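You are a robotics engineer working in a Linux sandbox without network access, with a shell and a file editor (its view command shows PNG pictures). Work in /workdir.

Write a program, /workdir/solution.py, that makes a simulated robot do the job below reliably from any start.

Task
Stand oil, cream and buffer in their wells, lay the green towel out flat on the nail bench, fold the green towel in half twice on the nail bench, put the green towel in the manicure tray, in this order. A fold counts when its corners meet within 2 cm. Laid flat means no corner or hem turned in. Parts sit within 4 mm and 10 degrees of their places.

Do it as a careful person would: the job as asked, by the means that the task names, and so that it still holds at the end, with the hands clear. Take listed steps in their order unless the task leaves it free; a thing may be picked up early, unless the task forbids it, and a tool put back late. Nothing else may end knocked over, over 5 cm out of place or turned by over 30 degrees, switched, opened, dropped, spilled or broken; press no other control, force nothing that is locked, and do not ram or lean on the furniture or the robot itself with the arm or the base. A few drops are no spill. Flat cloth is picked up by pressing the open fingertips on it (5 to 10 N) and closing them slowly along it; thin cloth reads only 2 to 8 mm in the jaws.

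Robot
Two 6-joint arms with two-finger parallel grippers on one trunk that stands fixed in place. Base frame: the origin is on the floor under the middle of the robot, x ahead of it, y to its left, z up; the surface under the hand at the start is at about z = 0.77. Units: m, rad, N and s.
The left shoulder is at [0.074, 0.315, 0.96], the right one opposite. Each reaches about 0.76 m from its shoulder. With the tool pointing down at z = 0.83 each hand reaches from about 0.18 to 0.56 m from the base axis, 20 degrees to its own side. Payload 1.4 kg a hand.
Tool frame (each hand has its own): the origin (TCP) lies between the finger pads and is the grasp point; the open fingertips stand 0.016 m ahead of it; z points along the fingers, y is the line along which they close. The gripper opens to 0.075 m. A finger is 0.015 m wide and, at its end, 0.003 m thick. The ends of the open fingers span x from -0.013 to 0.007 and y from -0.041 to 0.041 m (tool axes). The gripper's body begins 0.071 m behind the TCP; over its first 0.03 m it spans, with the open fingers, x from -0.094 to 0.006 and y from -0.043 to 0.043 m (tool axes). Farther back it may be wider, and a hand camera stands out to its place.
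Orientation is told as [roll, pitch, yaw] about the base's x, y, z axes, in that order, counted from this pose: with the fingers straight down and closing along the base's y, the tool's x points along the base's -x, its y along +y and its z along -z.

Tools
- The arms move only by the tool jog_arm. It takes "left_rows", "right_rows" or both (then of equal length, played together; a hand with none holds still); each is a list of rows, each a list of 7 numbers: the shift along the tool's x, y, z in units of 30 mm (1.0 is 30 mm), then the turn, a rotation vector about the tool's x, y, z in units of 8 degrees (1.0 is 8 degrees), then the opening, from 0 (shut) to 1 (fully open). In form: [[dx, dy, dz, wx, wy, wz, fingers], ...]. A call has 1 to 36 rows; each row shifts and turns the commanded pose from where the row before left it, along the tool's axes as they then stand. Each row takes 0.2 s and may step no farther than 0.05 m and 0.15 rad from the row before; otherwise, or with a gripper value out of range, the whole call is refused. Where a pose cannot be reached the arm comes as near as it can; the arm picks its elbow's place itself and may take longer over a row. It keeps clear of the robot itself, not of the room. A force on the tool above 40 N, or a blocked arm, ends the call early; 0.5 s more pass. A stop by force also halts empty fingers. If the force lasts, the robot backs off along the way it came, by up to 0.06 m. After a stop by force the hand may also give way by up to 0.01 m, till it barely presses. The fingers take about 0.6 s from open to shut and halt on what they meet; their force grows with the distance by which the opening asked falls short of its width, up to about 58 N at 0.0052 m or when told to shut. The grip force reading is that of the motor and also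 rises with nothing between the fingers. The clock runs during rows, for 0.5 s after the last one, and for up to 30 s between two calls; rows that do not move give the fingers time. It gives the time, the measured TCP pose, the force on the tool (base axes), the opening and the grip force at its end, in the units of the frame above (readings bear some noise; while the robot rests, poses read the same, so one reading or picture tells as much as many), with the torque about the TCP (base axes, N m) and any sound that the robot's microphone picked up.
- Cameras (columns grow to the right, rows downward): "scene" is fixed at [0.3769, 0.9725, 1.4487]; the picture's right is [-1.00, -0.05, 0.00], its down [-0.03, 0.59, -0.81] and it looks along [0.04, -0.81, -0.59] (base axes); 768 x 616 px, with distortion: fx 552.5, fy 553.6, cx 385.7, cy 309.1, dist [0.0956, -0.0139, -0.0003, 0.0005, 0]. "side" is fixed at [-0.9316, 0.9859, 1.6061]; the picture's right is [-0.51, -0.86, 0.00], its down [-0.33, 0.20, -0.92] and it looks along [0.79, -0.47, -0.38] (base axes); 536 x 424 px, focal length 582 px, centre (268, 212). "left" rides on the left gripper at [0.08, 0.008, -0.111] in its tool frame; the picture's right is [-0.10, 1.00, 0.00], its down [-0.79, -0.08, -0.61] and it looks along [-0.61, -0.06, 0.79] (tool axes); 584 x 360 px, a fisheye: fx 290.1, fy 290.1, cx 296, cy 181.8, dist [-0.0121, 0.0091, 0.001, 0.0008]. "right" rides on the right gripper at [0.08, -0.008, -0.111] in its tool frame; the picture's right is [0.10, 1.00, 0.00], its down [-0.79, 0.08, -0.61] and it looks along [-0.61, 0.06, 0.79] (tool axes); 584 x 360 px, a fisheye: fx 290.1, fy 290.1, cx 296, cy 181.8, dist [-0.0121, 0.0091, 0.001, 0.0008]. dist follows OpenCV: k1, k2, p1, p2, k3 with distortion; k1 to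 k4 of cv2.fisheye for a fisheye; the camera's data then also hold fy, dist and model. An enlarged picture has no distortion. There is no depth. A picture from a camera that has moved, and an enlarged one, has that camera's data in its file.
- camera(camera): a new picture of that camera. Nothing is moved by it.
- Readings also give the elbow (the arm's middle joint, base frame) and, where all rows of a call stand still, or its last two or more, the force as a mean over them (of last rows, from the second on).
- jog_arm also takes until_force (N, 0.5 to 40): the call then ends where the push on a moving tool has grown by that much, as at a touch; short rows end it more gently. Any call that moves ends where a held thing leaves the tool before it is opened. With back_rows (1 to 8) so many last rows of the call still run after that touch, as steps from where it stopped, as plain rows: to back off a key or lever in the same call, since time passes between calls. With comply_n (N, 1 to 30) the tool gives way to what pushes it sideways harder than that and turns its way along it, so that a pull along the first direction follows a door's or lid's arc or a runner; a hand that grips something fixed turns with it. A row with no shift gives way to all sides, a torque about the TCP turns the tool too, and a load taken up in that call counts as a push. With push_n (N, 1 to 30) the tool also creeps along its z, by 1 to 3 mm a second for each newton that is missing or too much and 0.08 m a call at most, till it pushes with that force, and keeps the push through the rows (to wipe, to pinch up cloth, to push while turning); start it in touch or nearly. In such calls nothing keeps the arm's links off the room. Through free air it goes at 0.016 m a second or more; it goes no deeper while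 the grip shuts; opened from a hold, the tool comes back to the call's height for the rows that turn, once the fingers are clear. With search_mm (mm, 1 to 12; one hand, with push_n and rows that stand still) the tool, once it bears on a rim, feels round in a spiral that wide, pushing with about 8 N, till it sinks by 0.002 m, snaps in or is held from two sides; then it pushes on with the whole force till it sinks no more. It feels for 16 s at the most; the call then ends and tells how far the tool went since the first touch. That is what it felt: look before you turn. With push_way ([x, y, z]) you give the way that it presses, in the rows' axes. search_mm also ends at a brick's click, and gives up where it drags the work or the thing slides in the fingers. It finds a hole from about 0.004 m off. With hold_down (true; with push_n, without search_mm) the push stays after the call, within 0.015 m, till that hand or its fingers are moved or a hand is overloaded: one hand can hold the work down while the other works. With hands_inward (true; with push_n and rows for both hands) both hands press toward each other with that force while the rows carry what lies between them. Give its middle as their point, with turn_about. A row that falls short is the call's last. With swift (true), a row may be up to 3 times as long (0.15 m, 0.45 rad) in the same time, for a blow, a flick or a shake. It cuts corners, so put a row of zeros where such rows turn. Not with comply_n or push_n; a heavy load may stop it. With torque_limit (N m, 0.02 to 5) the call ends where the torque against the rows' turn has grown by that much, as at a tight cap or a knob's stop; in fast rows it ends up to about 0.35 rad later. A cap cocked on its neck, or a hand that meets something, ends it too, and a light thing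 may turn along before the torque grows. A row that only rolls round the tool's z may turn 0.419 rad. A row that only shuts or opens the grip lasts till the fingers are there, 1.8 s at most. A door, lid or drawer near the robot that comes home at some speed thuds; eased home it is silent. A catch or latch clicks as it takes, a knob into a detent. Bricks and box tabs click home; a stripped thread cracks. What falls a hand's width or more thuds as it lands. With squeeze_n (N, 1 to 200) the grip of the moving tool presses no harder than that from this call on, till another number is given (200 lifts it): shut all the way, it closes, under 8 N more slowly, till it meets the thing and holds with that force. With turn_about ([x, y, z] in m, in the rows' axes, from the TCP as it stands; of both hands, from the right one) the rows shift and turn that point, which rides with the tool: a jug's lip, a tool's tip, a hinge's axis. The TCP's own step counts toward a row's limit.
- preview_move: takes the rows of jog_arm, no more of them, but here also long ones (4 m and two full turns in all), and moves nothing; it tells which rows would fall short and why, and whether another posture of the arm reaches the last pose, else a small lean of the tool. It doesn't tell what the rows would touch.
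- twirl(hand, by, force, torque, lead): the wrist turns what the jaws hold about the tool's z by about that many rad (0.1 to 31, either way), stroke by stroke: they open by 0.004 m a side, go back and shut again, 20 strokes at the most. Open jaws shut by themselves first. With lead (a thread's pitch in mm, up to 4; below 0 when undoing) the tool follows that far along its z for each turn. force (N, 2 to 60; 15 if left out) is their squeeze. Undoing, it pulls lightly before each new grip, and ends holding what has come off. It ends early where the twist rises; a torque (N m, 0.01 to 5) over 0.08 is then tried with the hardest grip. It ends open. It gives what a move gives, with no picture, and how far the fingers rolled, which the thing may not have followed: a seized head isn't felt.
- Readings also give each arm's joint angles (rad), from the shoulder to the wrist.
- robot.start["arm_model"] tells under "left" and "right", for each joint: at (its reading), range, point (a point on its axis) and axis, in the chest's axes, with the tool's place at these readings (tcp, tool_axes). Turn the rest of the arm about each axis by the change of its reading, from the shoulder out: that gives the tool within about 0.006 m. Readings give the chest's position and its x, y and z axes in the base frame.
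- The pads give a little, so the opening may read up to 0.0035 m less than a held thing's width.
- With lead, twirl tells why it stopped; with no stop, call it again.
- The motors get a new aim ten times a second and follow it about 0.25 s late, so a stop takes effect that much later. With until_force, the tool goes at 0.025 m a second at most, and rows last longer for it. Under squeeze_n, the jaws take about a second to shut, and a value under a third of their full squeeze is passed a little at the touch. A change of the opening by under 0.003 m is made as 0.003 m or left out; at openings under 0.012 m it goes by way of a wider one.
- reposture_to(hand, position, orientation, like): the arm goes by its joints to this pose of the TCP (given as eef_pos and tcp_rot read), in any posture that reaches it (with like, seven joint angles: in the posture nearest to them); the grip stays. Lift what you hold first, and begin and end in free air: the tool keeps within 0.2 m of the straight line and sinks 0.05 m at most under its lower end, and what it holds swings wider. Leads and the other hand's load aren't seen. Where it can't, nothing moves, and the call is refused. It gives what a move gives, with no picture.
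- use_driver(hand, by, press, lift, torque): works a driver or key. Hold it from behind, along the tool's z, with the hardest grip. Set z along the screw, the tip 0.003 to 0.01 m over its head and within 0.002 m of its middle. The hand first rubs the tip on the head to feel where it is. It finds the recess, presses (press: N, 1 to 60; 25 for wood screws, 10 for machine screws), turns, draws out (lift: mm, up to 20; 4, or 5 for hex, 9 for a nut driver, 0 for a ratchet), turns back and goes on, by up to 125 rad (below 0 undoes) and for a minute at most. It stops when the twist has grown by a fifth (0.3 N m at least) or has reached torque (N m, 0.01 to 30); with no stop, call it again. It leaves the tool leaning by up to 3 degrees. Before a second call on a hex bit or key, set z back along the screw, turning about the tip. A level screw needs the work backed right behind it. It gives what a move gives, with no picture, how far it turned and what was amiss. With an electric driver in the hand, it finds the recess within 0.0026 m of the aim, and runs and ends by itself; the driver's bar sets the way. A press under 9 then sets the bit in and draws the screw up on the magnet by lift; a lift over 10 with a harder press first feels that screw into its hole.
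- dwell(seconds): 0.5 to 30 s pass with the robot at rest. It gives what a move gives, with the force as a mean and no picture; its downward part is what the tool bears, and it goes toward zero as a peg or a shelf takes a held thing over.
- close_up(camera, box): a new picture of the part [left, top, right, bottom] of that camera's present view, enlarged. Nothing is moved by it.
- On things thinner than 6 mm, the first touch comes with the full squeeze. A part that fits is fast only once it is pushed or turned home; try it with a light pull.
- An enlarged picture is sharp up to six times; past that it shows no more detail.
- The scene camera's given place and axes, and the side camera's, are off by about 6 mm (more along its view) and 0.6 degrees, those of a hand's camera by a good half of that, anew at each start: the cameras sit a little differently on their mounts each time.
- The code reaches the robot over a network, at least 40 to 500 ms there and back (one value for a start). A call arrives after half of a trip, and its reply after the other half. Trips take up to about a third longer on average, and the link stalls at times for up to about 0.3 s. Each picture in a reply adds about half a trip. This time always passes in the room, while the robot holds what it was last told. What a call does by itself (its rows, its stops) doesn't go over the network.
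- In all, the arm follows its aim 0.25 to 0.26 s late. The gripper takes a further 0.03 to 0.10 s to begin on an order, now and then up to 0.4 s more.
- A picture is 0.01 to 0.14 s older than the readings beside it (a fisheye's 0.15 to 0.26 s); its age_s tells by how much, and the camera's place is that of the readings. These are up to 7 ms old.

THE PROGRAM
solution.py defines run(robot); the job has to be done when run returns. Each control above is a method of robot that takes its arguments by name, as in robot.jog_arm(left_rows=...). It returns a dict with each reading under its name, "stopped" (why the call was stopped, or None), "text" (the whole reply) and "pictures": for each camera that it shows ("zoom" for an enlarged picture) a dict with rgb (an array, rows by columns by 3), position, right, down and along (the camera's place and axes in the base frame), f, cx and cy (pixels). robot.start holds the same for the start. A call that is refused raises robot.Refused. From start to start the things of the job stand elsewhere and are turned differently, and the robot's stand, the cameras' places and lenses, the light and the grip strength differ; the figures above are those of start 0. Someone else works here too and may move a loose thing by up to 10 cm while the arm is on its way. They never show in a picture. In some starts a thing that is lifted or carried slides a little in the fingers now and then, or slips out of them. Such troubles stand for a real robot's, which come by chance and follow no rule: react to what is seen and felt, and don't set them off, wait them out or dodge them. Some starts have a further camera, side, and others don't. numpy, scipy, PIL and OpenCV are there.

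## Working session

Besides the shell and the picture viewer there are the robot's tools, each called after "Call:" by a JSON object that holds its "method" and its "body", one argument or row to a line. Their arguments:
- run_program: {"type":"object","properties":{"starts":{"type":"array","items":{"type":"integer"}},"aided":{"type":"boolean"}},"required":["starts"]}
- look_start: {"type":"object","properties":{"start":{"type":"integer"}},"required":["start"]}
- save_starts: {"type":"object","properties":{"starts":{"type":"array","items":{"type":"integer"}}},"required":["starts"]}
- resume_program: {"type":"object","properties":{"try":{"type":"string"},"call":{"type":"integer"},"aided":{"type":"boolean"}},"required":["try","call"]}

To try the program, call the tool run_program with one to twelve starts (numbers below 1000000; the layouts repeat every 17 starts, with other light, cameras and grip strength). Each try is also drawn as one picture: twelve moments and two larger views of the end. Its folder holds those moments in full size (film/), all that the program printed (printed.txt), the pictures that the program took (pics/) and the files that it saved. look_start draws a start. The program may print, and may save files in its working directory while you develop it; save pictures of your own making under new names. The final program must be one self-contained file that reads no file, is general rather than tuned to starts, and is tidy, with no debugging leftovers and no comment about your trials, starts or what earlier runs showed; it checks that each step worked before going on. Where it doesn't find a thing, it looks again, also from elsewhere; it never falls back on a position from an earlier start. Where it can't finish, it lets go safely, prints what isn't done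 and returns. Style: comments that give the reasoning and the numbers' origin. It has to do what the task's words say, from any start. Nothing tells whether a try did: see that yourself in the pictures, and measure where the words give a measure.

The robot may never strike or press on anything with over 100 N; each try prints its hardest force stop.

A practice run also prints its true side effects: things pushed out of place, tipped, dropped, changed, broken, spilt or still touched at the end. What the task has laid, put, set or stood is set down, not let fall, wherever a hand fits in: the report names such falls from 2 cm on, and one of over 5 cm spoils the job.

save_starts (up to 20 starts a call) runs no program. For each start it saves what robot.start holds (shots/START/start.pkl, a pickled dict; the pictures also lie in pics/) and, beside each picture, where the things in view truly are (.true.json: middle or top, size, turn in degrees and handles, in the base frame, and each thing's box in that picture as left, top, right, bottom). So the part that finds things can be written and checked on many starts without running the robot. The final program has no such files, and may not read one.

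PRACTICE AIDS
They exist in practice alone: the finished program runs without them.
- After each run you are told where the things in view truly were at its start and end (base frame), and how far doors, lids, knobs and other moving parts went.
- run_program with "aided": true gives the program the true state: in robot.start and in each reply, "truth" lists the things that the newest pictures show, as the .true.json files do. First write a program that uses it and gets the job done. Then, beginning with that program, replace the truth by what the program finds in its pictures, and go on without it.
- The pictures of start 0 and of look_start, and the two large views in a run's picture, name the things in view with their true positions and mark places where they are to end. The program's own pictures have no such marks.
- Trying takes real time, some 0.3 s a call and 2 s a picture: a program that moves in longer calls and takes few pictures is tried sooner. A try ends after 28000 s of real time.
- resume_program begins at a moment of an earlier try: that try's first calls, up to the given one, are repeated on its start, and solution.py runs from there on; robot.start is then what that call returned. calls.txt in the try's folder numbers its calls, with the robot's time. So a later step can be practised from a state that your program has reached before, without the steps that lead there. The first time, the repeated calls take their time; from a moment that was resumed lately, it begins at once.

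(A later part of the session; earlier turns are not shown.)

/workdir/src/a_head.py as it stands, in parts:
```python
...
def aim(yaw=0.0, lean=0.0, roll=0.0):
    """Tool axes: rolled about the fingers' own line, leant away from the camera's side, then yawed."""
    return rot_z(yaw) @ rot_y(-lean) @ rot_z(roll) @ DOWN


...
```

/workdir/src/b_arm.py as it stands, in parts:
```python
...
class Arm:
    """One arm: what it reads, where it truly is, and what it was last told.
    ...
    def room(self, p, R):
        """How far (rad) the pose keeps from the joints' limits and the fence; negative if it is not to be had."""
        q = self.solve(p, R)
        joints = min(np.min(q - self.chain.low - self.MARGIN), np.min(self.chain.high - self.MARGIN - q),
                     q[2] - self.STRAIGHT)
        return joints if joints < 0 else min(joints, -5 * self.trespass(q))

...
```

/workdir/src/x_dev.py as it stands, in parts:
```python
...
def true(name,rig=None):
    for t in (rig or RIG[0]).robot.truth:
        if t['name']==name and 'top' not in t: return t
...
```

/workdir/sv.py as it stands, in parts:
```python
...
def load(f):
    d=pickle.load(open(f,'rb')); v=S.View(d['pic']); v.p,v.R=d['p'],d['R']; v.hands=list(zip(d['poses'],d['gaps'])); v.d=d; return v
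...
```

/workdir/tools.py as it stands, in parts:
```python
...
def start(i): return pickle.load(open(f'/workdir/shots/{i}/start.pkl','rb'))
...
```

View /workdir/v/a.png

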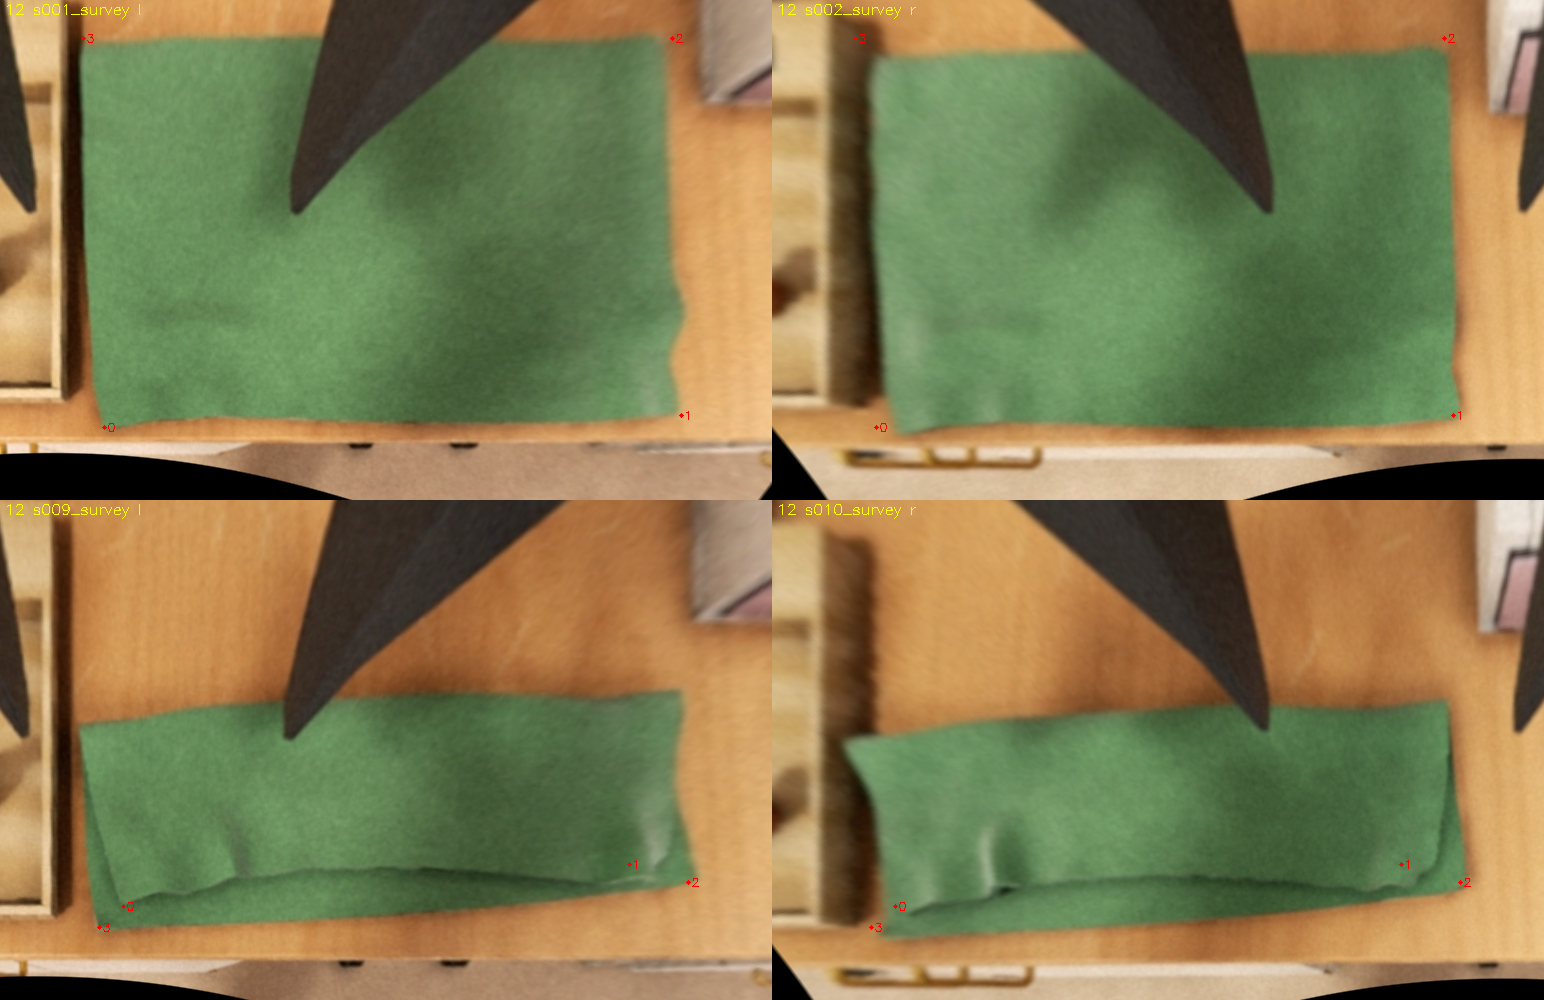

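```bash
cd /workdir; cat src/d_view.py src/g_bench.py; sed -n 1,75p src/e_tray.py
```

```text
# ------------------------------------------------------------------------------------------- pictures

class View:
    """A picture with its camera: p is the camera's place, the columns of R are its right, down and along."""

    def __init__(self, picture):
        self.picture, self.rgb = picture, picture["rgb"]
        self.p = np.array(picture["position"], float)
        self.R = Rotation.from_matrix(np.array([picture[k] for k in ("right", "down", "along")]).T).as_matrix()
        self.f = np.array([picture["f"], picture.get("fy", picture["f"])])
        self.c = np.array([picture["cx"], picture["cy"]])
        self.model, self.k = picture.get("model"), picture.get("dist")

    def copy(self):
        return View(self.picture)

    def pixels(self, c):
        """Pixels of points given in the camera's own axes."""
        k = self.k
        if self.model == "fisheye":
            r = np.hypot(c[..., 0], c[..., 1]) + 1e-12
            t = np.arctan2(r, c[..., 2])
            t2 = t * t
            xy = c[..., :2] * (t * (1 + t2 * (k[0] + t2 * (k[1] + t2 * (k[2] + t2 * k[3])))) / r)[..., None]
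        else:
            xy = c[..., :2] / np.maximum(c[..., 2:], 1e-6)
            if self.model == "radial":
                x, y = xy[..., 0], xy[..., 1]
                r2 = np.minimum(x * x + y * y, 2.0)
                g = 1 + r2 * (k[0] + r2 * (k[1] + r2 * k[4]))
                xy = np.stack([x * g + 2 * k[2] * x * y + k[3] * (r2 + 2 * x * x),
                               y * g + k[2] * (r2 + 2 * y * y) + 2 * k[3] * x * y], -1)
        return xy * self.f + self.c

    def project(self, points):
        return self.pixels((np.asarray(points, float) - self.p) @ self.R)

    def rays(self, uv):
        """Unit directions, in base axes, of the rays through pixels."""
        goal = (np.asarray(uv, float) - self.c) / self.f
        xy = goal.copy()
        for _ in range(8):
            if self.model == "fisheye":
                t = np.linalg.norm(xy, axis=-1, keepdims=True)
                c = np.concatenate([unit(xy) * np.sin(t), np.cos(t)], -1)
            else:
                c = np.concatenate([xy, np.ones_like(xy[..., :1])], -1)
            xy = xy + goal - (self.pixels(c) - self.c) / self.f
        return unit(c) @ self.R.T

    def on_level(self, uv, z):
        """Where the rays through pixels meet the level z."""
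        d = self.rays(uv)
        return self.p + d * (z - self.p[2]) / d[..., 2:]

    def sees(self, points, border=0):
        uv, size = self.project(points), np.array(self.rgb.shape[1::-1])
        return np.all((uv >= border) & (uv <= size - 1 - border), axis=-1)

    def hidden(self, surely=False):
        """The pixels that a hand may cover, or surely does, or that lie outside a fisheye's circle."""
        mask = np.zeros(self.rgb.shape[:2], np.uint8)
        for (p, R), gap in self.hands:
            for block in hand_blocks(gap):
                c = (p + block @ R.T - self.p) @ self.R
                if c[:, 2].min() > 0.01:
                    cv2.fillConvexPoly(mask, cv2.convexHull(np.clip(self.pixels(c), -5e3, 5e3).astype(np.int32)), 1)
        # The blocks are a few pixels off; what is as dark as the hand and close to them belongs to it too.
        grown = lambda image, size: cv2.dilate(image.astype(np.uint8), np.ones((size, size), np.uint8)) > 0
        red = blurred(self.rgb, 1.0)[..., 0]
        dark = (np.ptp(blurred(self.rgb, 1.0), axis=-1) < 0.25 * red + 4) & (red < 0.5 * np.percentile(red, 80))
        mask = grown(dark & grown(mask, 9), 3) if surely else grown(mask, 7) | grown(dark & grown(mask, 31), 7)
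        if self.model == "fisheye":
            rows, columns = np.indices(mask.shape)
            mask |= np.hypot(columns - self.c[0], rows - self.c[1]) > self.f[0]
        return mask


def sample(image, uv, outside=0.0):
    """Bilinear values of an image at an array of pixels."""
    uv = np.clip(uv, -1e4, 1e4).astype(np.float32)
    shape, count = uv.shape[:-1], uv[..., 0].size
    flat = np.concatenate([uv.reshape(-1, 2), np.zeros((-count % 1024, 2), np.float32)]).reshape(-1, 1024, 2)
    values = cv2.remap(image, flat, None, cv2.INTER_LINEAR, borderMode=cv2.BORDER_CONSTANT,
                       borderValue=(outside,) * 4)
    return values.reshape((-1,) + image.shape[2:])[:count].reshape(shape + image.shape[2:])


def blurred(image, sigma):
    return cv2.GaussianBlur(image.astype(np.float32), (0, 0), sigma)


class Plan:
    """A grid on a level, for maps as seen from above: rows run along x, columns along y."""

    def __init__(self, low, high, step):
        self.low, self.step = np.array(low, float), step
        self.xy = np.stack(np.meshgrid(np.arange(low[0], high[0], step), np.arange(low[1], high[1], step),
                                       indexing="ij"), -1)
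        self.shape = self.xy.shape[:2]

    def points(self, z):
        return np.concatenate([self.xy, np.full(self.shape + (1,), z)], -1)

    def draw(self, view, image, z, outside=0.0):
        return sample(image, view.project(self.points(z)), outside)

    def place(self, cells):
        """Base x, y of cells given as (row, column)."""
        return self.low + np.asarray(cells, float) * self.step

    def value(self, image, xy, outside=0.0):
        return sample(image.astype(np.float32), ((np.asarray(xy)[..., :2] - self.low) / self.step)[..., ::-1], outside)



class Bench:
    """The free stretch of bench to the right of the tray.

    A place on it is given as u from the front edge, v to the left of its middle and h above it.
    """

    def __init__(self, views, tray):
        plan = Plan(tray.p[:2] - [0.3, 0.9], tray.p[:2] + [0.3, 0.1], 0.002)
        xs, ys = plan.xy[:, 0, 0], plan.xy[0, :, 1]
        tray_side = tray.box(0)[:, 1].min()
        beside = (ys < tray_side - 0.02) & (ys > tray_side - 0.3)
        # The bench is a warmer colour than the floor and all that stands on it. Each camera has its own cast,
        # so warmth is counted in units of what that camera sees beside the tray.
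        maps = []
        for view in views:
            r, _, b = np.moveaxis(blurred(view.rgb, 1.0), -1, 0)
            warmth = plan.draw(view, np.where(view.hidden(), np.float32("nan"), (r - b) / (r + b + 20)), BENCH_Z, np.nan)
            patch = warmth[abs(xs - tray.p[0] - 0.03) < 0.13][:, beside]
            if np.isfinite(patch).mean() > 0.1:
                maps.append(warmth / np.nanmedian(patch))
        maps = np.array(maps)
        rise = np.nansum(np.clip(maps[:, 3:] - maps[:, :-3], -0.3, 0.3)[:, :, beside], axis=(0, 2))
        self.edge = xs[np.argmax(rise * (xs[3:] < tray.p[0] - 0.1))] + 1.5 * plan.step
        # A tall thing hides bench from some cameras only, so a spot is bare if any of them sees it bare.
        bare = np.nan_to_num(maps).max(0) > 0.72
        taken = lambda near, far: bare[(xs > self.edge + near) & (xs < self.edge + far)].mean(0) < 0.4
        right = ys[taken(0.26, 0.32) & (ys < tray_side - 0.1)].max(initial=ys[0])
        self.middle = min((right + tray_side) / 2, right + 0.24)
        # The blurriest picture sets each border, about 1 cm inside the mirror's foot.
        self.mirror_end = ys[taken(0.335, 0.385) & (ys > self.middle)].min(initial=ys[-1]) - 0.02
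        # The dust extractor is 75 mm high, and its knob reaches to 0.22 m from the edge.
        self.extractor = Solid([self.edge + 0.33, right - 0.15], BENCH_Z + 0.075, (0.11, 0.153))

    def place(self, u, v, h=0.0):
        return np.array([self.edge + u, self.middle + v, BENCH_Z + h])

# ----------------------------------------------------------------------------------------------- tray

class Tray:
    """The manicure tray: its place, and the edges of its top face, measured in enlarged pictures.

    Its own x runs along the row of wells, its y from the open part to the wells; z = 0 is the top face.
    """

    TOP, FLOOR = BENCH_Z + 0.022, BENCH_Z + 0.006
    DEPTH = TOP - FLOOR
    HALF = np.array([0.136, 0.138])
    OPEN_MIDDLE, OPEN_HALF = np.array([0.0, -0.030]), np.array([0.130, 0.102])
    WELLS = {"oil": (-0.085, 0.105), "cream": (0.0, 0.105), "buffer": (0.085, 0.105)}
    WELL_HALF = {"oil": 0.0157, "cream": 0.0237, "buffer": 0.0132}

    def __init__(self, xy, yaw):
        self.p, self.yaw = at(xy, self.TOP), yaw
        self.R = rot_z(yaw)

    def to_base(self, own):
        own = np.asarray(own, float)
        return self.p + (at(own, 0) if own.shape == (2,) else own) @ self.R.T

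    def to_own(self, xy):
        return (np.asarray(xy)[..., :2] - self.p[:2]) @ self.R[:2, :2]

    def box(self, margin, height=0.0):
        return self.to_base([[sx * (self.HALF[0] + margin), sy * (self.HALF[1] + margin), z]
                             for sx in (-1, 1) for sy in (-1, 1) for z in (0, height)])

    def well(self, name):
        return at(self.to_base(self.WELLS[name]), self.FLOOR)

    def level(self, xy):
        """The height at which a thing would stand at these places: NaN on the rims, where nothing can."""
        own = self.to_own(xy)
        block = (abs(own[:, 0]) < self.HALF[0]) & (abs(own[:, 1] - 0.105) < 0.025)
        return np.select([np.all(abs(own - self.OPEN_MIDDLE) < self.OPEN_HALF - 0.008, 1), block,
                          np.any(abs(own) > self.HALF + 0.008, 1)], [self.FLOOR, self.TOP, BENCH_Z], np.nan)

    def solids(self):
        """The three rims and the block with the wells."""
        (x, y), back = self.HALF, self.OPEN_MIDDLE[1] + self.OPEN_HALF[1]
        parts = [((x - 0.003, 0), (0.003, y)), ((0.003 - x, 0), (0.003, y)), ((0, 0.003 - y), (x, 0.003)),
                 ((0, (back + y) / 2), (x, (y - back) / 2))]
        return [Solid(self.to_base(middle), self.TOP, half, self.yaw) for middle, half in parts]

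    @classmethod
    def edges(cls):
        """Points on the top face's edges, and at each the direction into the face."""
        points, inward = [], []

        def rectangle(middle, half, sign, step):
            for axis, end in itertools.product((0, 1), (-1, 1)):
                normal = np.eye(2)[axis] * end
                for s in np.arange(-half[1 - axis] + step, half[1 - axis] - step / 2, step):
                    points.append(np.asarray(middle) + normal * half[axis] + np.eye(2)[1 - axis] * s)
                    inward.append(sign * normal)

        rectangle((0, 0), cls.HALF, -1, 0.005)
        rectangle(cls.OPEN_MIDDLE, cls.OPEN_HALF, 1, 0.005)
        rectangle(cls.WELLS["buffer"], [cls.WELL_HALF["buffer"]] * 2, 1, 0.002)
        for name in ("oil", "cream"):
            for angle in np.arange(0, 2 * np.pi, 0.002 / cls.WELL_HALF[name]):
                points.append(cls.WELLS[name] + cls.WELL_HALF[name] * way(angle))
                inward.append(way(angle))
        return tuple(np.c_[np.array(a), np.zeros(len(a))] for a in (points, inward))


TRAY_EDGE, TRAY_INWARD = Tray.edges()


def paleness(view, sigma):
    """High on the tray's top face, which is brighter than its walls and less red than the bench; NaN off wood."""
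```

```bash
cd /workdir; cat src/g_items.py; cat fake.py
```

```text
# ------------------------------------------------------------------------------------ oil, cream and buffer

def tint(view, colours):
    """An image that is above zero on these colours. Thresholds lie halfway to the tray's nearest other colour."""
    r, g, b = np.moveaxis(blurred(view.rgb, 0.8) + 8, -1, 0)
    images = {"pink": lambda: np.minimum((r - g) / (r + g) - 0.08, 1.5 * (b - g) / (b + g) + 0.02),
              "teal": lambda: 0.6 * (np.minimum(b, g) - r) / (np.minimum(b, g) + r) - 0.12,
              "amber": lambda: np.minimum((r - 1.55 * g) / (r + g + 60), (g - b) / (g + b) - 0.1),
              "white": lambda: np.minimum((b - r) / (b + r) + 0.14, 0.12 - abs(r - g) / (r + g))}
    image = np.max([images[colour]() for colour in colours.split()], 0)
    return np.where(view.hidden(surely=True), np.nan, 2 * np.clip(image, -0.3, 0.3)).astype(np.float32)


def prism(radius, low, high, sides=32):
    angles = (np.arange(sides) + 0.5) * 2 * np.pi / sides
    return np.array([at(radius * way(a), z) for a in angles for z in (low, high)])


def outline(view, points):
    """Places 2 mm apart on the outline of a convex shape, and the way into the shape at each, in the picture."""
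    uv = view.project(points)
    hull = cv2.convexHull(uv.astype(np.float32), returnPoints=False)[:, 0]
    places, inward = [], []
    for i, j in zip(hull, np.roll(hull, -1)):
        count = max(int(dist(points[i], points[j]) / 0.002), 1)
        places.extend(points[i] + ((np.arange(count) + 0.5) / count)[:, None] * (points[j] - points[i]))
        inward.extend([way(heading(uv[j] - uv[i]) + np.pi / 2)] * count)
    return np.array(places), np.array(inward)


class Item:
    """A thing that goes into a well. Its parts are convex shapes of known colours, measured in enlarged pictures."""

    def __init__(self, name, width, height, hold, parts, square=False):
        self.name, self.width, self.height, self.parts, self.square = name, width, height, parts, square
        self.hold = hold    # height of the TCP over the foot: the fingertips stay 5 mm or more above the well's rim
        self.foot, self.yaw = None, 0.0

    def solid(self):
        if self.square:
            return Solid(self.foot, self.foot[2] + self.height, [self.width / 2] * 2, self.yaw)
        return Solid(self.foot, self.foot[2] + self.height, radius=self.width / 2)

    def search(self, views, tray, bench):
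        """The foot at which the parts cover most of their colours: in the tray, or on the bench round it."""
        xy = Plan((bench.edge, tray.p[1] - 0.26), (bench.edge + 0.32, tray.p[1] + 0.26), 0.004).xy.reshape(-1, 2)
        feet = np.c_[xy, tray.level(xy)][np.isfinite(tray.level(xy))]
        cover = 1.0
        for view, (colours, shape) in itertools.product(views, self.parts):
            # The colour has to fill the outline, and must end at it; a thing in front only weakens the first test.
            middle, image = shape.mean(0), np.clip(np.nan_to_num(tint(view, colours)) * 10, 0, 1)
            spokes = outline(view, tray.p + shape)[0][::3] - tray.p - middle
            core, inside, outside = (
                sample(image, view.project(feet[:, None] + middle + points)).mean(1)
                for points in (spokes / 2, spokes - 0.002 * unit(spokes), spokes + 0.004 * unit(spokes)))
            cover = cover * np.maximum(core / 2 + inside - 1.5 * outside, 0.05)
        return feet[np.argmax(cover)]

    def fit(self, views, foot, axes, loose=False, sunk=0.0):
        """Move the shape till its outline fits the pictures. Returns its foot, its axes and the share that fits.

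        It stays upright on its level unless it is loose, as in the fingers; so much of it may be sunk in a well.
        """
        pairs = [(k, view, tint(view, colours), np.maximum(shape, [-1, -1, sunk]))
                 for k, view in enumerate(views) for colours, shape in self.parts]
        # How far it may be off in shift and turn. Blur and shade also swell each outline a little, and shift it up,
        # down and in depth; sideways they act alike on both edges, so that direction is the one to trust.
        sizes = np.r_[0.01, 0.01, 0.004 * loose, [0.01 * loose] * 2, 0.3 * self.square,
                      [0.0007 * loose, 0.002 * loose] * len(views), [0.0002] * len(pairs)]
        x = np.zeros(len(sizes))
        placed = lambda x: (foot + (x * sizes)[:3], rot_vec((x * sizes)[3:6]) @ axes)
        for reach in (6, 4, 2, 1.2):    # mm
            p, R = placed(x)
            matches = []
            for k, view, image, shape in pairs:
                pixel = 1000 * dist(view.p, p) / view.f[0]
                places, inward = outline(view, p + shape @ R.T)
                edge, weight = match_edges(image, view.project(places), inward, max(reach / pixel, 2))
                matches.append((k, view, (places - p) @ R, edge, inward * pixel, weight))
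            weights, scale = np.concatenate([match[-1] for match in matches]), 0.25 * reach + 0.1

            def misses(x):
                (p, R), (shifts, swells) = placed(x), np.split((x * sizes)[6:], [2 * len(views)])
                return np.concatenate([
                    np.sum((view.project(p + shifts[2 * k] * UP + shifts[2 * k + 1] * unit(p - view.p) + own @ R.T) - edge)
                           * inward, 1) - 1000 * swell for (k, view, own, edge, inward, _), swell in zip(matches, swells)])

            robust = lambda r: np.sign(r) * scale * np.sqrt(np.log1p((r / scale) ** 2))
            x = least_squares(lambda x: np.r_[weights * robust(misses(x)), x], x, max_nfev=15).x
        self.swell = (x * sizes)[6:]  #DEV
        return placed(x) + (np.mean((weights > 0.3) & (abs(misses(x)) < 0.8)),)

    def locate(self, views, tray, bench, near=None):
        """Find the item standing upright in some pictures, near a place or anywhere. Returns whether it was found."""
        guesses = [(near, 0.0)] if near is not None else [(self.search(views, tray, bench), 0.0),
                                                          (tray.well(self.name), Tray.DEPTH)]
        yaws = self.yaw + np.radians([0, 30, 60] if self.square else [0])
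        foot, axes, share = max((self.fit(views, foot, rot_z(yaw), sunk=sunk) for foot, sunk in guesses for yaw in yaws),
                                key=lambda fit: fit[2])
        self.share = share  #DEV
        if share > 0.25:
            self.foot, self.yaw = foot, heading(axes[:, 0])
        return share > 0.25


def items():
    return [Item("oil", 0.030, 0.082, 0.038, [("amber", prism(0.015, 0.001, 0.047)),
                                              ("white", prism(0.0063, 0.066, 0.08, 12))]),
            Item("cream", 0.047, 0.046, 0.037, [("teal", prism(0.0228, 0.035, 0.0457)),
                                                ("white teal", prism(0.023, 0.0015, 0.0455))]),
            Item("buffer", 0.025, 0.090, 0.05, [("pink", prism(0.0172, 0.0003, 0.0897, 4))], square=True)]


class Stander:
    """Stands the items in their wells, with the left hand."""

    SPARE = 0.024   # how much wider than an item the fingers are opened

    def __init__(self, rig, tray, bench):
        self.rig, self.arm, self.tray, self.bench, self.items = rig, rig.left, tray, bench, items()

    def seated(self, item):
        return dist(item.foot, self.tray.well(item.name)) < 0.004

    def survey(self):
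        """Find the tray and the items. One may hide another, so the scene camera and the hand's work together."""
        missing = self.items
        for dy, yaw in ((0.0, 0.0), (-0.1, 0.7), (0.1, -0.5)):
            self.tray, view = track_tray(self.rig, self.tray)
            self.rig.travel({self.arm: self.arm.view_of(self.tray.p[:2] + [-0.03, dy], yaw)}, rest=2)
            views = [view, self.look(self.arm)]
            missing = [item for item in missing if not item.locate(views, self.tray, self.bench)]
            log('survey', [(i.name, round(i.share, 2), off_item(i)) for i in self.items])
            if not missing:
                return
        raise Trouble("the %s is nowhere to be seen standing" % missing[0].name)

    def look(self, arm, at_points=None):
        """A picture whose camera is placed by the tray's edges in it, which is finer than the arm's readings."""
        view = self.rig.look(arm, at_points)
        fitted = copy.copy(view)
        count = search_camera(fitted, self.tray, 0.02 if arm else 0.004, 0.004)[0]
        log('  look', arm and arm.name, count, mm(view.on_level(fitted.project(self.tray.p), Tray.TOP) - self.tray.p))
        return fitted if count >= 40 else view

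    @staticmethod
    def pose(item, foot, yaw, lean, back=0.0):
        """The tool's pose on an item, or drawn back from it along a line from which the camera sees all of it."""
        return foot + item.hold * UP - back * aim(yaw, lean / 2)[:, 2], aim(yaw, lean)

    def plan(self, item):
        """The lean, the yaws for taking and setting, and the lift, that keep the hand clearest of the other items."""
        arm, well = self.arm, self.tray.well(item.name)
        others = [other.solid() for other in self.items if other is not item]
        options = []
        for lean in np.radians(np.arange(0, 46, 5)):
            ends = []
            for foot, faces in ((item.foot, item.yaw), (well, self.tray.yaw)):
                yaws = wrap(faces + np.arange(4) * np.pi / 2) if item.square else np.radians(np.arange(-70, 71, 10))
                found = []
                for yaw in yaws:
                    poses = [self.pose(item, foot, yaw, lean, back) for back in (0, 0.03, 0.09)]
                    if min(arm.room(*pose) for pose in poses) > 0.02:
                        clear = min(clearance(hand_points(*pose, item.width + self.SPARE), others) for pose in poses)
                        # More than 18 mm of room gains nothing; then the straighter wrist wins.
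                        found.append((min(clear, 0.018) - 0.004 * abs(wrap(yaw - arm.outward(foot))), yaw))
                ends.append(max(found, default=(-1.0, 0.0)))
            options.append((min(ends)[0] + 0.2 * max(ends)[0] - 0.006 * lean, lean, ends[0][1], ends[1][1]))
        score, lean, take, put = max(options)
        if score < 0:
            raise Lost("the hand has no room round the %s" % item.name)
        # Carried low, a thing that slips has not far to fall.
        for lift in Tray.DEPTH + np.array([0.008, 0.02, 0.035, 0.05, 0.07, 0.09]):
            stops = [(item.foot + t * (well - item.foot) + lift * UP, take + t * (put - take)) for t in np.linspace(0, 1, 12)]
            points = [np.vstack([hand_points(*self.pose(item, foot, yaw, lean), item.width), foot + prism(0.6 * item.width, 0, 0)])
                      for foot, yaw in stops[1:-1]]
            if clearance(np.vstack(points), others) > 0.01:
                break
        log('plan', item.name, 'score', mm(score), np.round(np.degrees([lean, take, put])), 'lift', mm(lift))
        return lean, take, put, lift

    def hold_at(self, foot, axes):
        """Note where the item in the fingers is, in the tool's axes."""
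        p, R = self.arm.pose()
        self.held = R.T @ (foot - p), R.T @ axes

    def held_place(self):
        p, R = self.arm.pose()
        return p + R @ self.held[0], R @ self.held[1]

    def holding(self, foot, yaw):
        """The tool's pose that brings the held item upright to this place."""
        R = rot_z(yaw) @ self.held[1].T
        return foot - R @ self.held[0], R

    def stand(self, item):
        """One attempt at bringing an item from where it stands into its well."""
        rig, arm = self.rig, self.arm
        lean, take, put, lift = self.plan(item)
        foot, well = item.foot, self.tray.well(item.name)
        pose = lambda back=0.0: {arm: self.pose(item, foot, take, lean, back)}
        arm.grip = min((item.width + self.SPARE) / 0.075, 1.0)
        rig.travel(pose(0.09), rest=2)
        # Someone may have moved it while the arm was on its way.
        if not any(item.locate([rig.look(*eye)], self.tray, self.bench, foot) and dist(item.foot, foot) < 0.006
                   for eye in ((arm,), (None, self.tray.box(0.07, 0.1)))):
            raise Lost("the %s is not where it was" % item.name)
        log(' again', round(item.share, 2), mm(item.foot - foot), off_item(item))
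        rig.move(pose(0.02), speed=0.12)
        rig.settle(pose(), 0.002)
        rig.fingers({arm: 0.0}, squeeze_n=40)
        try:
            # The fingers centre the item between them; across them it stays where it stood.
            p, R = arm.pose()
            self.hold_at(foot + R[:, 1] * np.dot(p - item.hold * UP - foot, R[:, 1]), rot_z(take))
            self.taken = self.held[1]
            self.check(item)
            self.check(item, rig.move({arm: [self.holding(foot + lift * UP, take), self.holding(well + lift * UP, put)]}, speed=0.1))
            if not self.insert(item, put):
                # On the rim it would topple, so it goes back to where it stood.
                rig.move({arm: [self.holding(well + lift * UP, put), self.holding(foot + lift * UP, take),
                                self.holding(foot, take)]}, speed=0.1)
        finally:
            rig.fingers({arm: min((item.width + self.SPARE) / 0.075, 1.0)}, rows=3, squeeze_n=200)
            p, R = arm.pose()
            rig.move({arm: (p - 0.09 * aim(arm.yaw(), lean / 2)[:, 2], R)}, speed=0.1)

    def check(self, item, stopped=None):
        if abs(self.arm.gap - item.width) > 0.006:
            raise Lost("the %s is not in the fingers" % item.name)

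    def sight(self, item):
        """See where the held item is: the hand's camera fixes it across the fingers, the scene camera along them."""
        views = [self.look(self.arm), self.look(None, self.tray.box(0.01, 0.06))]
        foot, axes, share = item.fit(views, self.held_place()[0], self.arm.pose()[1] @ self.taken, loose=True)
        log(' sight', round(share, 2), 'moved', mm(foot - self.held_place()[0]), np.round(np.degrees(vec_of(axes @ self.held_place()[1].T)), 1), 'at', mm(foot - self.tray.well(item.name)), 'true', true_foot(item) is not None and mm(true_foot(item) - foot), 'swell', mm(item.swell), keep_sight(item, views, *self.held_place(), self.tray))
        if share > 0.15:
            self.hold_at(foot, axes)

    def line_up(self, goal):
        """Bring the held foot just above a place, on the arc by which the shoulder alone would lower it there."""
        arm = self.arm
        for _ in range(14):
            foot, J = self.held_place()[0], arm.chain.jacobian(arm.q + arm.offset)[:, :3]
            levers = J[:3] + np.cross(J[3:].T, foot - arm.pose()[0]).T
            steps = np.linalg.solve(levers, goal - foot)
            # Turret and elbow set where the arc meets the rim's level; the shoulder only keeps 4 mm above it.
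            across = np.linalg.norm(levers - np.outer(levers[:, 1], levers[2] / levers[2, 1]), axis=0)
            steps[1] += 0.004 / levers[2, 1]
            far = abs(steps) * [across[0], abs(levers[2, 1]), across[2]] > [0.0003, 0.002, 0.0004]
            if not far.any():
                break
            self.rig.inch(arm, np.r_[far * (0.5 * steps + 0.15 * arm.PLAY[:3] * np.sign(steps)), 0, 0, 0])
        log('  lined', _, mm(steps * [across[0], abs(levers[2, 1]), across[2]]))

    def insert(self, item, yaw):
        """Lower the held item into its well, which leaves it less than a millimetre all round."""
        rig, arm, well = self.rig, self.arm, self.tray.well(item.name)
        depth = lambda: Tray.TOP - self.held_place()[0][2]
        # Should it land on the rim, it is lifted and tried a millimetre aside. Sliding would drag the tray along.
        for attempt, aside in enumerate([(0, 0), (0, 0), (1, 0), (-1, 0), (0, 0), (0, 1), (0, -1), (2, 0), (-2, 0)]):
            if attempt in (0, 1, 4):
                self.sight(item)
            if attempt == 0 or np.linalg.norm(vec_of(self.held_place()[1] @ rot_z(-yaw))) > 0.035:
                rig.settle({arm: self.holding(well + (Tray.DEPTH + 0.006) * UP, yaw)}, 0.0012, 3)
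            self.line_up(well + at(0.001 * np.array(aside), Tray.DEPTH - 0.0005))
            stalls = 0
            while depth() < 0.004 and stalls < 2:
                before = depth()
                self.check(item, rig.inch(arm, np.array([0, 0.011, 0, 0, 0, 0])))
                stalls += (1 if before > -0.002 else 0.5) * (depth() < before + 0.001)
            log(' probe', aside, mm(self.held_place()[0] - well), np.round(np.degrees(vec_of(self.held_place()[1] @ rot_z(-yaw))), 1), arm.force)
            p, R = arm.pose()
            if depth() > 0.004:
                rig.move({arm: (p - (Tray.DEPTH - depth()) * UP, R)}, speed=0.03, free=False)
                log(' bottom', mm(self.held_place()[0] - well), arm.force)
                if depth() > 0.008:
                    return True
            rig.move({arm: (at(p, p[2] + depth() + 0.006), R)}, speed=0.05)
        return False

    def run(self):
        self.survey()
        for item in self.items:
            for _ in range(5):
                if self.seated(item):
                    break
                try:
                    self.stand(item)
                except Lost as lost:
                    log('lost:', lost)
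                self.survey()
            if not self.seated(item):
                raise Trouble("the %s does not stand in its well" % item.name)
"""A stand-in robot for dry runs: ideal kinematics, no physics. Pictures show a fixed green polygon."""
import sys, pickle, json, numpy as np, cv2, os
from scipy.spatial.transform import Rotation
import solution as S
class Fake:
    class Refused(Exception): pass
    def __init__(s,i,poly=None):
        s.start=pickle.load(open(f'/workdir/shots/{i}/start.pkl','rb'))
        s.truth=json.load(open(f'/workdir/shots/{i}/pics/000_scene.true.json'))['things']; s.start['truth']=s.truth
        s.arms={n:S.Arm(n,s.start) for n in S.HANDS}; s.cmd={n:a.reading for n,a in s.arms.items()}
        s.pose=dict(s.cmd); s.gap={n:0.075 for n in S.HANDS}; s.t=0; s.poly=poly; s.rel={}; s.trace=[]
        for n in S.HANDS:
            v=S.View(s.start['pictures'][n]); p,R=s.cmd[n]; s.rel[n]=(R.T@(v.p-p),R.T@v.R)
    def reply(s,**k):
        r=dict(stopped=None,time=s.t,truth=s.truth,**k)
        for n,(p,R) in s.pose.items():
            ch=s.arms[n].chain; q=ch.solve(p,R); a=np.zeros(7); a[ch.USED]=(q-ch.zero)*ch.sign
            r.update({n+'_eef_pos':list(p),n+'_tcp_rot':list(Rotation.from_matrix(R@S.DOWN.T).as_euler('xyz')),n+'_joint angles':list(a),n+'_opening':s.gap[n],n+'_contact_force':[0,0,0],n+'_moment':[0,0,0]})
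        return r
    def jog_arm(s,**k):
        for n in S.HANDS:
            rows=k.get(n+'_rows')
            if not rows: continue
            assert len(rows)<=36
            ch=s.arms[n].chain; q=ch.solve(*s.pose[n])
            for r in rows:
                p,R=s.cmd[n]; assert np.linalg.norm(r[:3])*0.03<=0.05 and np.linalg.norm(r[3:6])*np.radians(8)<=0.15 and 0<=r[6]<=1,r
                s.cmd[n]=(p+R@np.array(r[:3])*0.03,R@S.rot_vec(np.radians(8)*np.array(r[3:6])))
                c=ch.solve(*s.cmd[n])-S.Arm.SAG; q=np.clip(q,c-S.Arm.PLAY,c+S.Arm.PLAY)
                p,R=ch.pose(q); p[2]+=max(0,0.773-(p+R@S.TIP)[2]); s.pose[n]=(p,R); s.gap[n]=max(0.0035,r[6]*0.075); s.trace.append((n,p,R,s.gap[n]))
        s.t+=0.2*max(len(k.get(n+'_rows') or []) for n in S.HANDS)+0.7
        return s.reply()
    def dwell(s,seconds): s.t+=seconds; return s.reply()
    def shot(s,n):
        pic=dict(s.start['pictures'][n])
        if n!='scene':
            p,R=s.pose[n]; pic['position']=p+R@s.rel[n][0]; pic['right'],pic['down'],pic['along']=(R@s.rel[n][1]).T
        v=S.View(pic); im=np.empty_like(v.rgb); im[:]=(200,150,90)
        P=np.concatenate([np.linspace(a,b,30) for a,b in zip(s.poly,np.roll(s.poly,-1,0))]); 
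        cv2.fillPoly(im,[(np.clip(v.project(np.c_[P,np.full(len(P),0.773)]),-3e3,3e3)*16).astype(np.int32)],(80,130,80),cv2.LINE_AA,4); pic['rgb']=im; return pic
    def camera(s,camera): return dict(pictures={camera:s.shot(camera)},truth=s.truth)
    def close_up(s,camera,box): return dict(pictures={'zoom':s.shot(camera)},truth=s.truth)
def go(i,fn=None):
    os.makedirs('/tmp/fk',exist_ok=True); os.chdir('/tmp/fk'); os.system('rm -f /tmp/fk/*')
    f=Fake(i); b=[t for t in f.truth if t['name']=='nail bench'][0]['top']; tr=[t for t in f.truth if t['name']=='manicure tray'][0]
    e=b[0]-0.215; m=min((tr['centre'][1]-0.145+b[1]-0.26)/2,b[1]-0.02)
    f.poly=np.array([[e+0.02,m-0.2],[e+0.29,m-0.2],[e+0.29,m+0.2],[e+0.02,m+0.2]])
    S.keepview=lambda v,t:v; S.SNAP=False
    rig=S.RIG[0]=S.Rig(S.Rec(f)); tray=S.Tray(tr['centre'][:2],np.radians(tr['yaw'])); B=S.Bench.__new__(S.Bench); B.edge,B.middle,B.mirror_end=e,m,b[1]+0.26
    B.extractor=S.Solid([e+0.33,b[1]-0.41],0.845,(0.11,0.153))
    for a in rig.arms: a.fence=np.array([tray.p[0]+0.158,B.mirror_end])
    hands=S.Hands(rig,B,tray.solids()+[B.extractor]); f.tray=tray
    fn(f,hands)
    cl=min((S.clearance(S.hand_points(p,R,g),hands.solids),n,tuple(np.round(p-B.place(0,0),2))) for n,p,R,g in f.trace[::2]); print(' clear',cl,'time',round(f.t))
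def step(name,fn,*a):
    try: return fn(*a)
    except S.Trouble as t: print('  ',name,repr(t))
def spread(f,h):
    sp=S.Spreader(h); L,R=h.rig.arms; P=f.poly
    step('grab',sp.grab,h.overview()); d=step('drag',sp.drag); step('rel',h.release,[R])
    c=step('insp',sp.inspect); print('  flat',sp.is_flat(c)); step('near',h.pinch,c,sp.near_hem(c))
    step('out',sp.lay_outward,0.36,0.224,0.28); step('more',h.stretched,0.36,[(0.32,0.025)]); step('out2',sp.lay_outward,0.29,0.258,0.3); step('in',sp.lay_inward)
    step('corner',sp.take_corner,c); step('long',sp.take_long_hem)
def fold(f,h):
    sp=S.Spreader(h); fo=S.Folder(sp); c=step('insp',sp.inspect); step('f1',fo.first_fold,c)
    f.poly[[0,3],0]+=0.05; f.poly[[1,2],0]-=0.085; c=sp.inspect(); step('f2',fo.second_fold,c); print('  lean',np.degrees(max(np.arccos(-R[2,2]) for n,p,R,g in f.trace[-40:-25])))
if __name__=='__main__':
    for i in map(int,sys.argv[2:]): print('start',i); go(i,globals()[sys.argv[1]])
```

```bash
cd /workdir; cat > t_reach.py <<'E'
import pickle,numpy as np, solution as S
st=pickle.load(open('shots/12/start.pkl','rb'))
L=S.Arm('left',st); R=S.Arm('right',st)
print(L.chain.base,L.chain.ahead,L.chain.links,L.chain.tcp,L.chain.low,L.chain.high)
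for arm in (L,R):
  for yaw in (-90,0,90):
    for y in (0.0,0.05,0.13,0.2,0.3,0.42):
        out=[]
        for h in (-0.01,0.07,0.14,0.19,0.22):
            Rm=S.aim(np.radians(yaw)*arm.side)
            xs=[x for x in np.arange(0.15,0.7,0.005) if arm.room(np.array([x,y*arm.side,0.77+h])-Rm@S.TIP,Rm)>0.02]
            out.append('%.3f-%.3f'%(xs[0],xs[-1]) if xs else '   none    ')
        if arm is L: print(arm.name,yaw,y,*out)
for i in range(17):
    import json,glob
    T={}
    for f in glob.glob(f'shots/{i}/pics/*.true.json'):
        d=json.load(open(f)); 
        for t in (d if isinstance(d,list) else d.get('things',[])): T[t['name']+('top' if 'top' in t else '')]=t
    tr=T.get('manicure tray'); b=T.get('nail benchtop')
    print(i,tr and (np.round(tr['centre'],3),tr['yaw']),b and b['top'])
E
python3 t_reach.py
```

```text
[0.0598 0.3002 0.9601] 0.020011246837716032 [0.26402927867946757, 0.25226180844511525, 0.07393869482438227] [ 0.044  -0.0001  0.1663] [-3.0194 -1.536  -0.2049 -1.296  -1.5359 -2.0595] [2.5831 2.0594 2.8146 1.7757 1.5359 2.0595]
left -90 0.0 0.150-0.460 0.150-0.440 0.150-0.375 0.150-0.285    none    
left -90 0.05 0.150-0.495 0.150-0.480 0.150-0.425 0.150-0.345 0.150-0.245
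left -90 0.13 0.150-0.540 0.150-0.525 0.150-0.475 0.150-0.410 0.150-0.330
left -90 0.2 0.150-0.565 0.150-0.550 0.150-0.505 0.150-0.445 0.190-0.375
left -90 0.3 0.175-0.585 0.150-0.570 0.150-0.525 0.180-0.465 0.250-0.405
left -90 0.42 0.235-0.580 0.235-0.565 0.235-0.520 0.235-0.465 0.240-0.395
left 0 0.0 0.150-0.450 0.150-0.430 0.150-0.375 0.150-0.295 0.150-0.190
left 0 0.05 0.150-0.480 0.150-0.460 0.150-0.410 0.150-0.340 0.150-0.255
left 0 0.13 0.150-0.515 0.150-0.495 0.150-0.450 0.150-0.390 0.150-0.315
left 0 0.2 0.150-0.530 0.150-0.515 0.150-0.475 0.150-0.415 0.180-0.345
left 0 0.3 0.150-0.540 0.150-0.525 0.150-0.485 0.150-0.425 0.210-0.360
left 0 0.42 0.150-0.530 0.150-0.510 0.150-0.470 0.150-0.410 0.170-0.340
left 90 0.0    none        none        none        none        none    
left 90 0.05 0.540-0.545    none        none        none        none    
left 90 0.13 0.355-0.570 0.355-0.555 0.355-0.510 0.355-0.450 0.355-0.380
left 90 0.2 0.190-0.585 0.190-0.565 0.190-0.525 0.190-0.465 0.245-0.400
left 90 0.3 0.175-0.585 0.150-0.570 0.150-0.525 0.180-0.470 0.250-0.405
left 90 0.42 0.150-0.560 0.150-0.545 0.150-0.500 0.150-0.435 0.160-0.365
0 (array([0.47 , 0.443, 0.781]), 4.0) [0.522, 0.065, 0.77]
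1 (array([0.469, 0.364, 0.781]), 91.0) [0.522, -0.085, 0.77]
2 (array([0.467, 0.395, 0.781]), -90.0) [0.522, 0.065, 0.77]
3 (array([0.519, 0.248, 0.781]), -91.0) [0.572, -0.085, 0.77]
4 (array([0.468, 0.244, 0.781]), -87.0) [0.522, -0.085, 0.77]
5 (array([0.467, 0.345, 0.781]), -90.0) [0.522, 0.015, 0.77]
6 (array([0.467, 0.283, 0.781]), -89.0) [0.522, -0.035, 0.77]
7 (array([0.462, 0.329, 0.781]), -92.0) [0.522, 0.015, 0.77]
8 (array([0.462, 0.344, 0.781]), 88.0) [0.522, -0.035, 0.77]
9 (array([0.517, 0.245, 0.781]), -90.0) [0.572, -0.085, 0.77]
10 (array([0.561, 0.281, 0.781]), -89.0) [0.622, -0.035, 0.77]
11 (array([0.522, 0.326, 0.781]), -90.0) [0.572, 0.015, 0.77]
12 (array([0.517, 0.395, 0.781]), -90.0) [0.572, 0.065, 0.77]
13 (array([0.517, 0.395, 0.781]), -90.0) [0.572, 0.065, 0.77]
14 (array([0.464, 0.388, 0.781]), 96.0) [0.522, -0.035, 0.77]
15 (array([0.417, 0.245, 0.781]), -90.0) [0.472, -0.085, 0.77]
16 (array([0.52 , 0.241, 0.781]), -91.0) [0.572, -0.085, 0.77]
```

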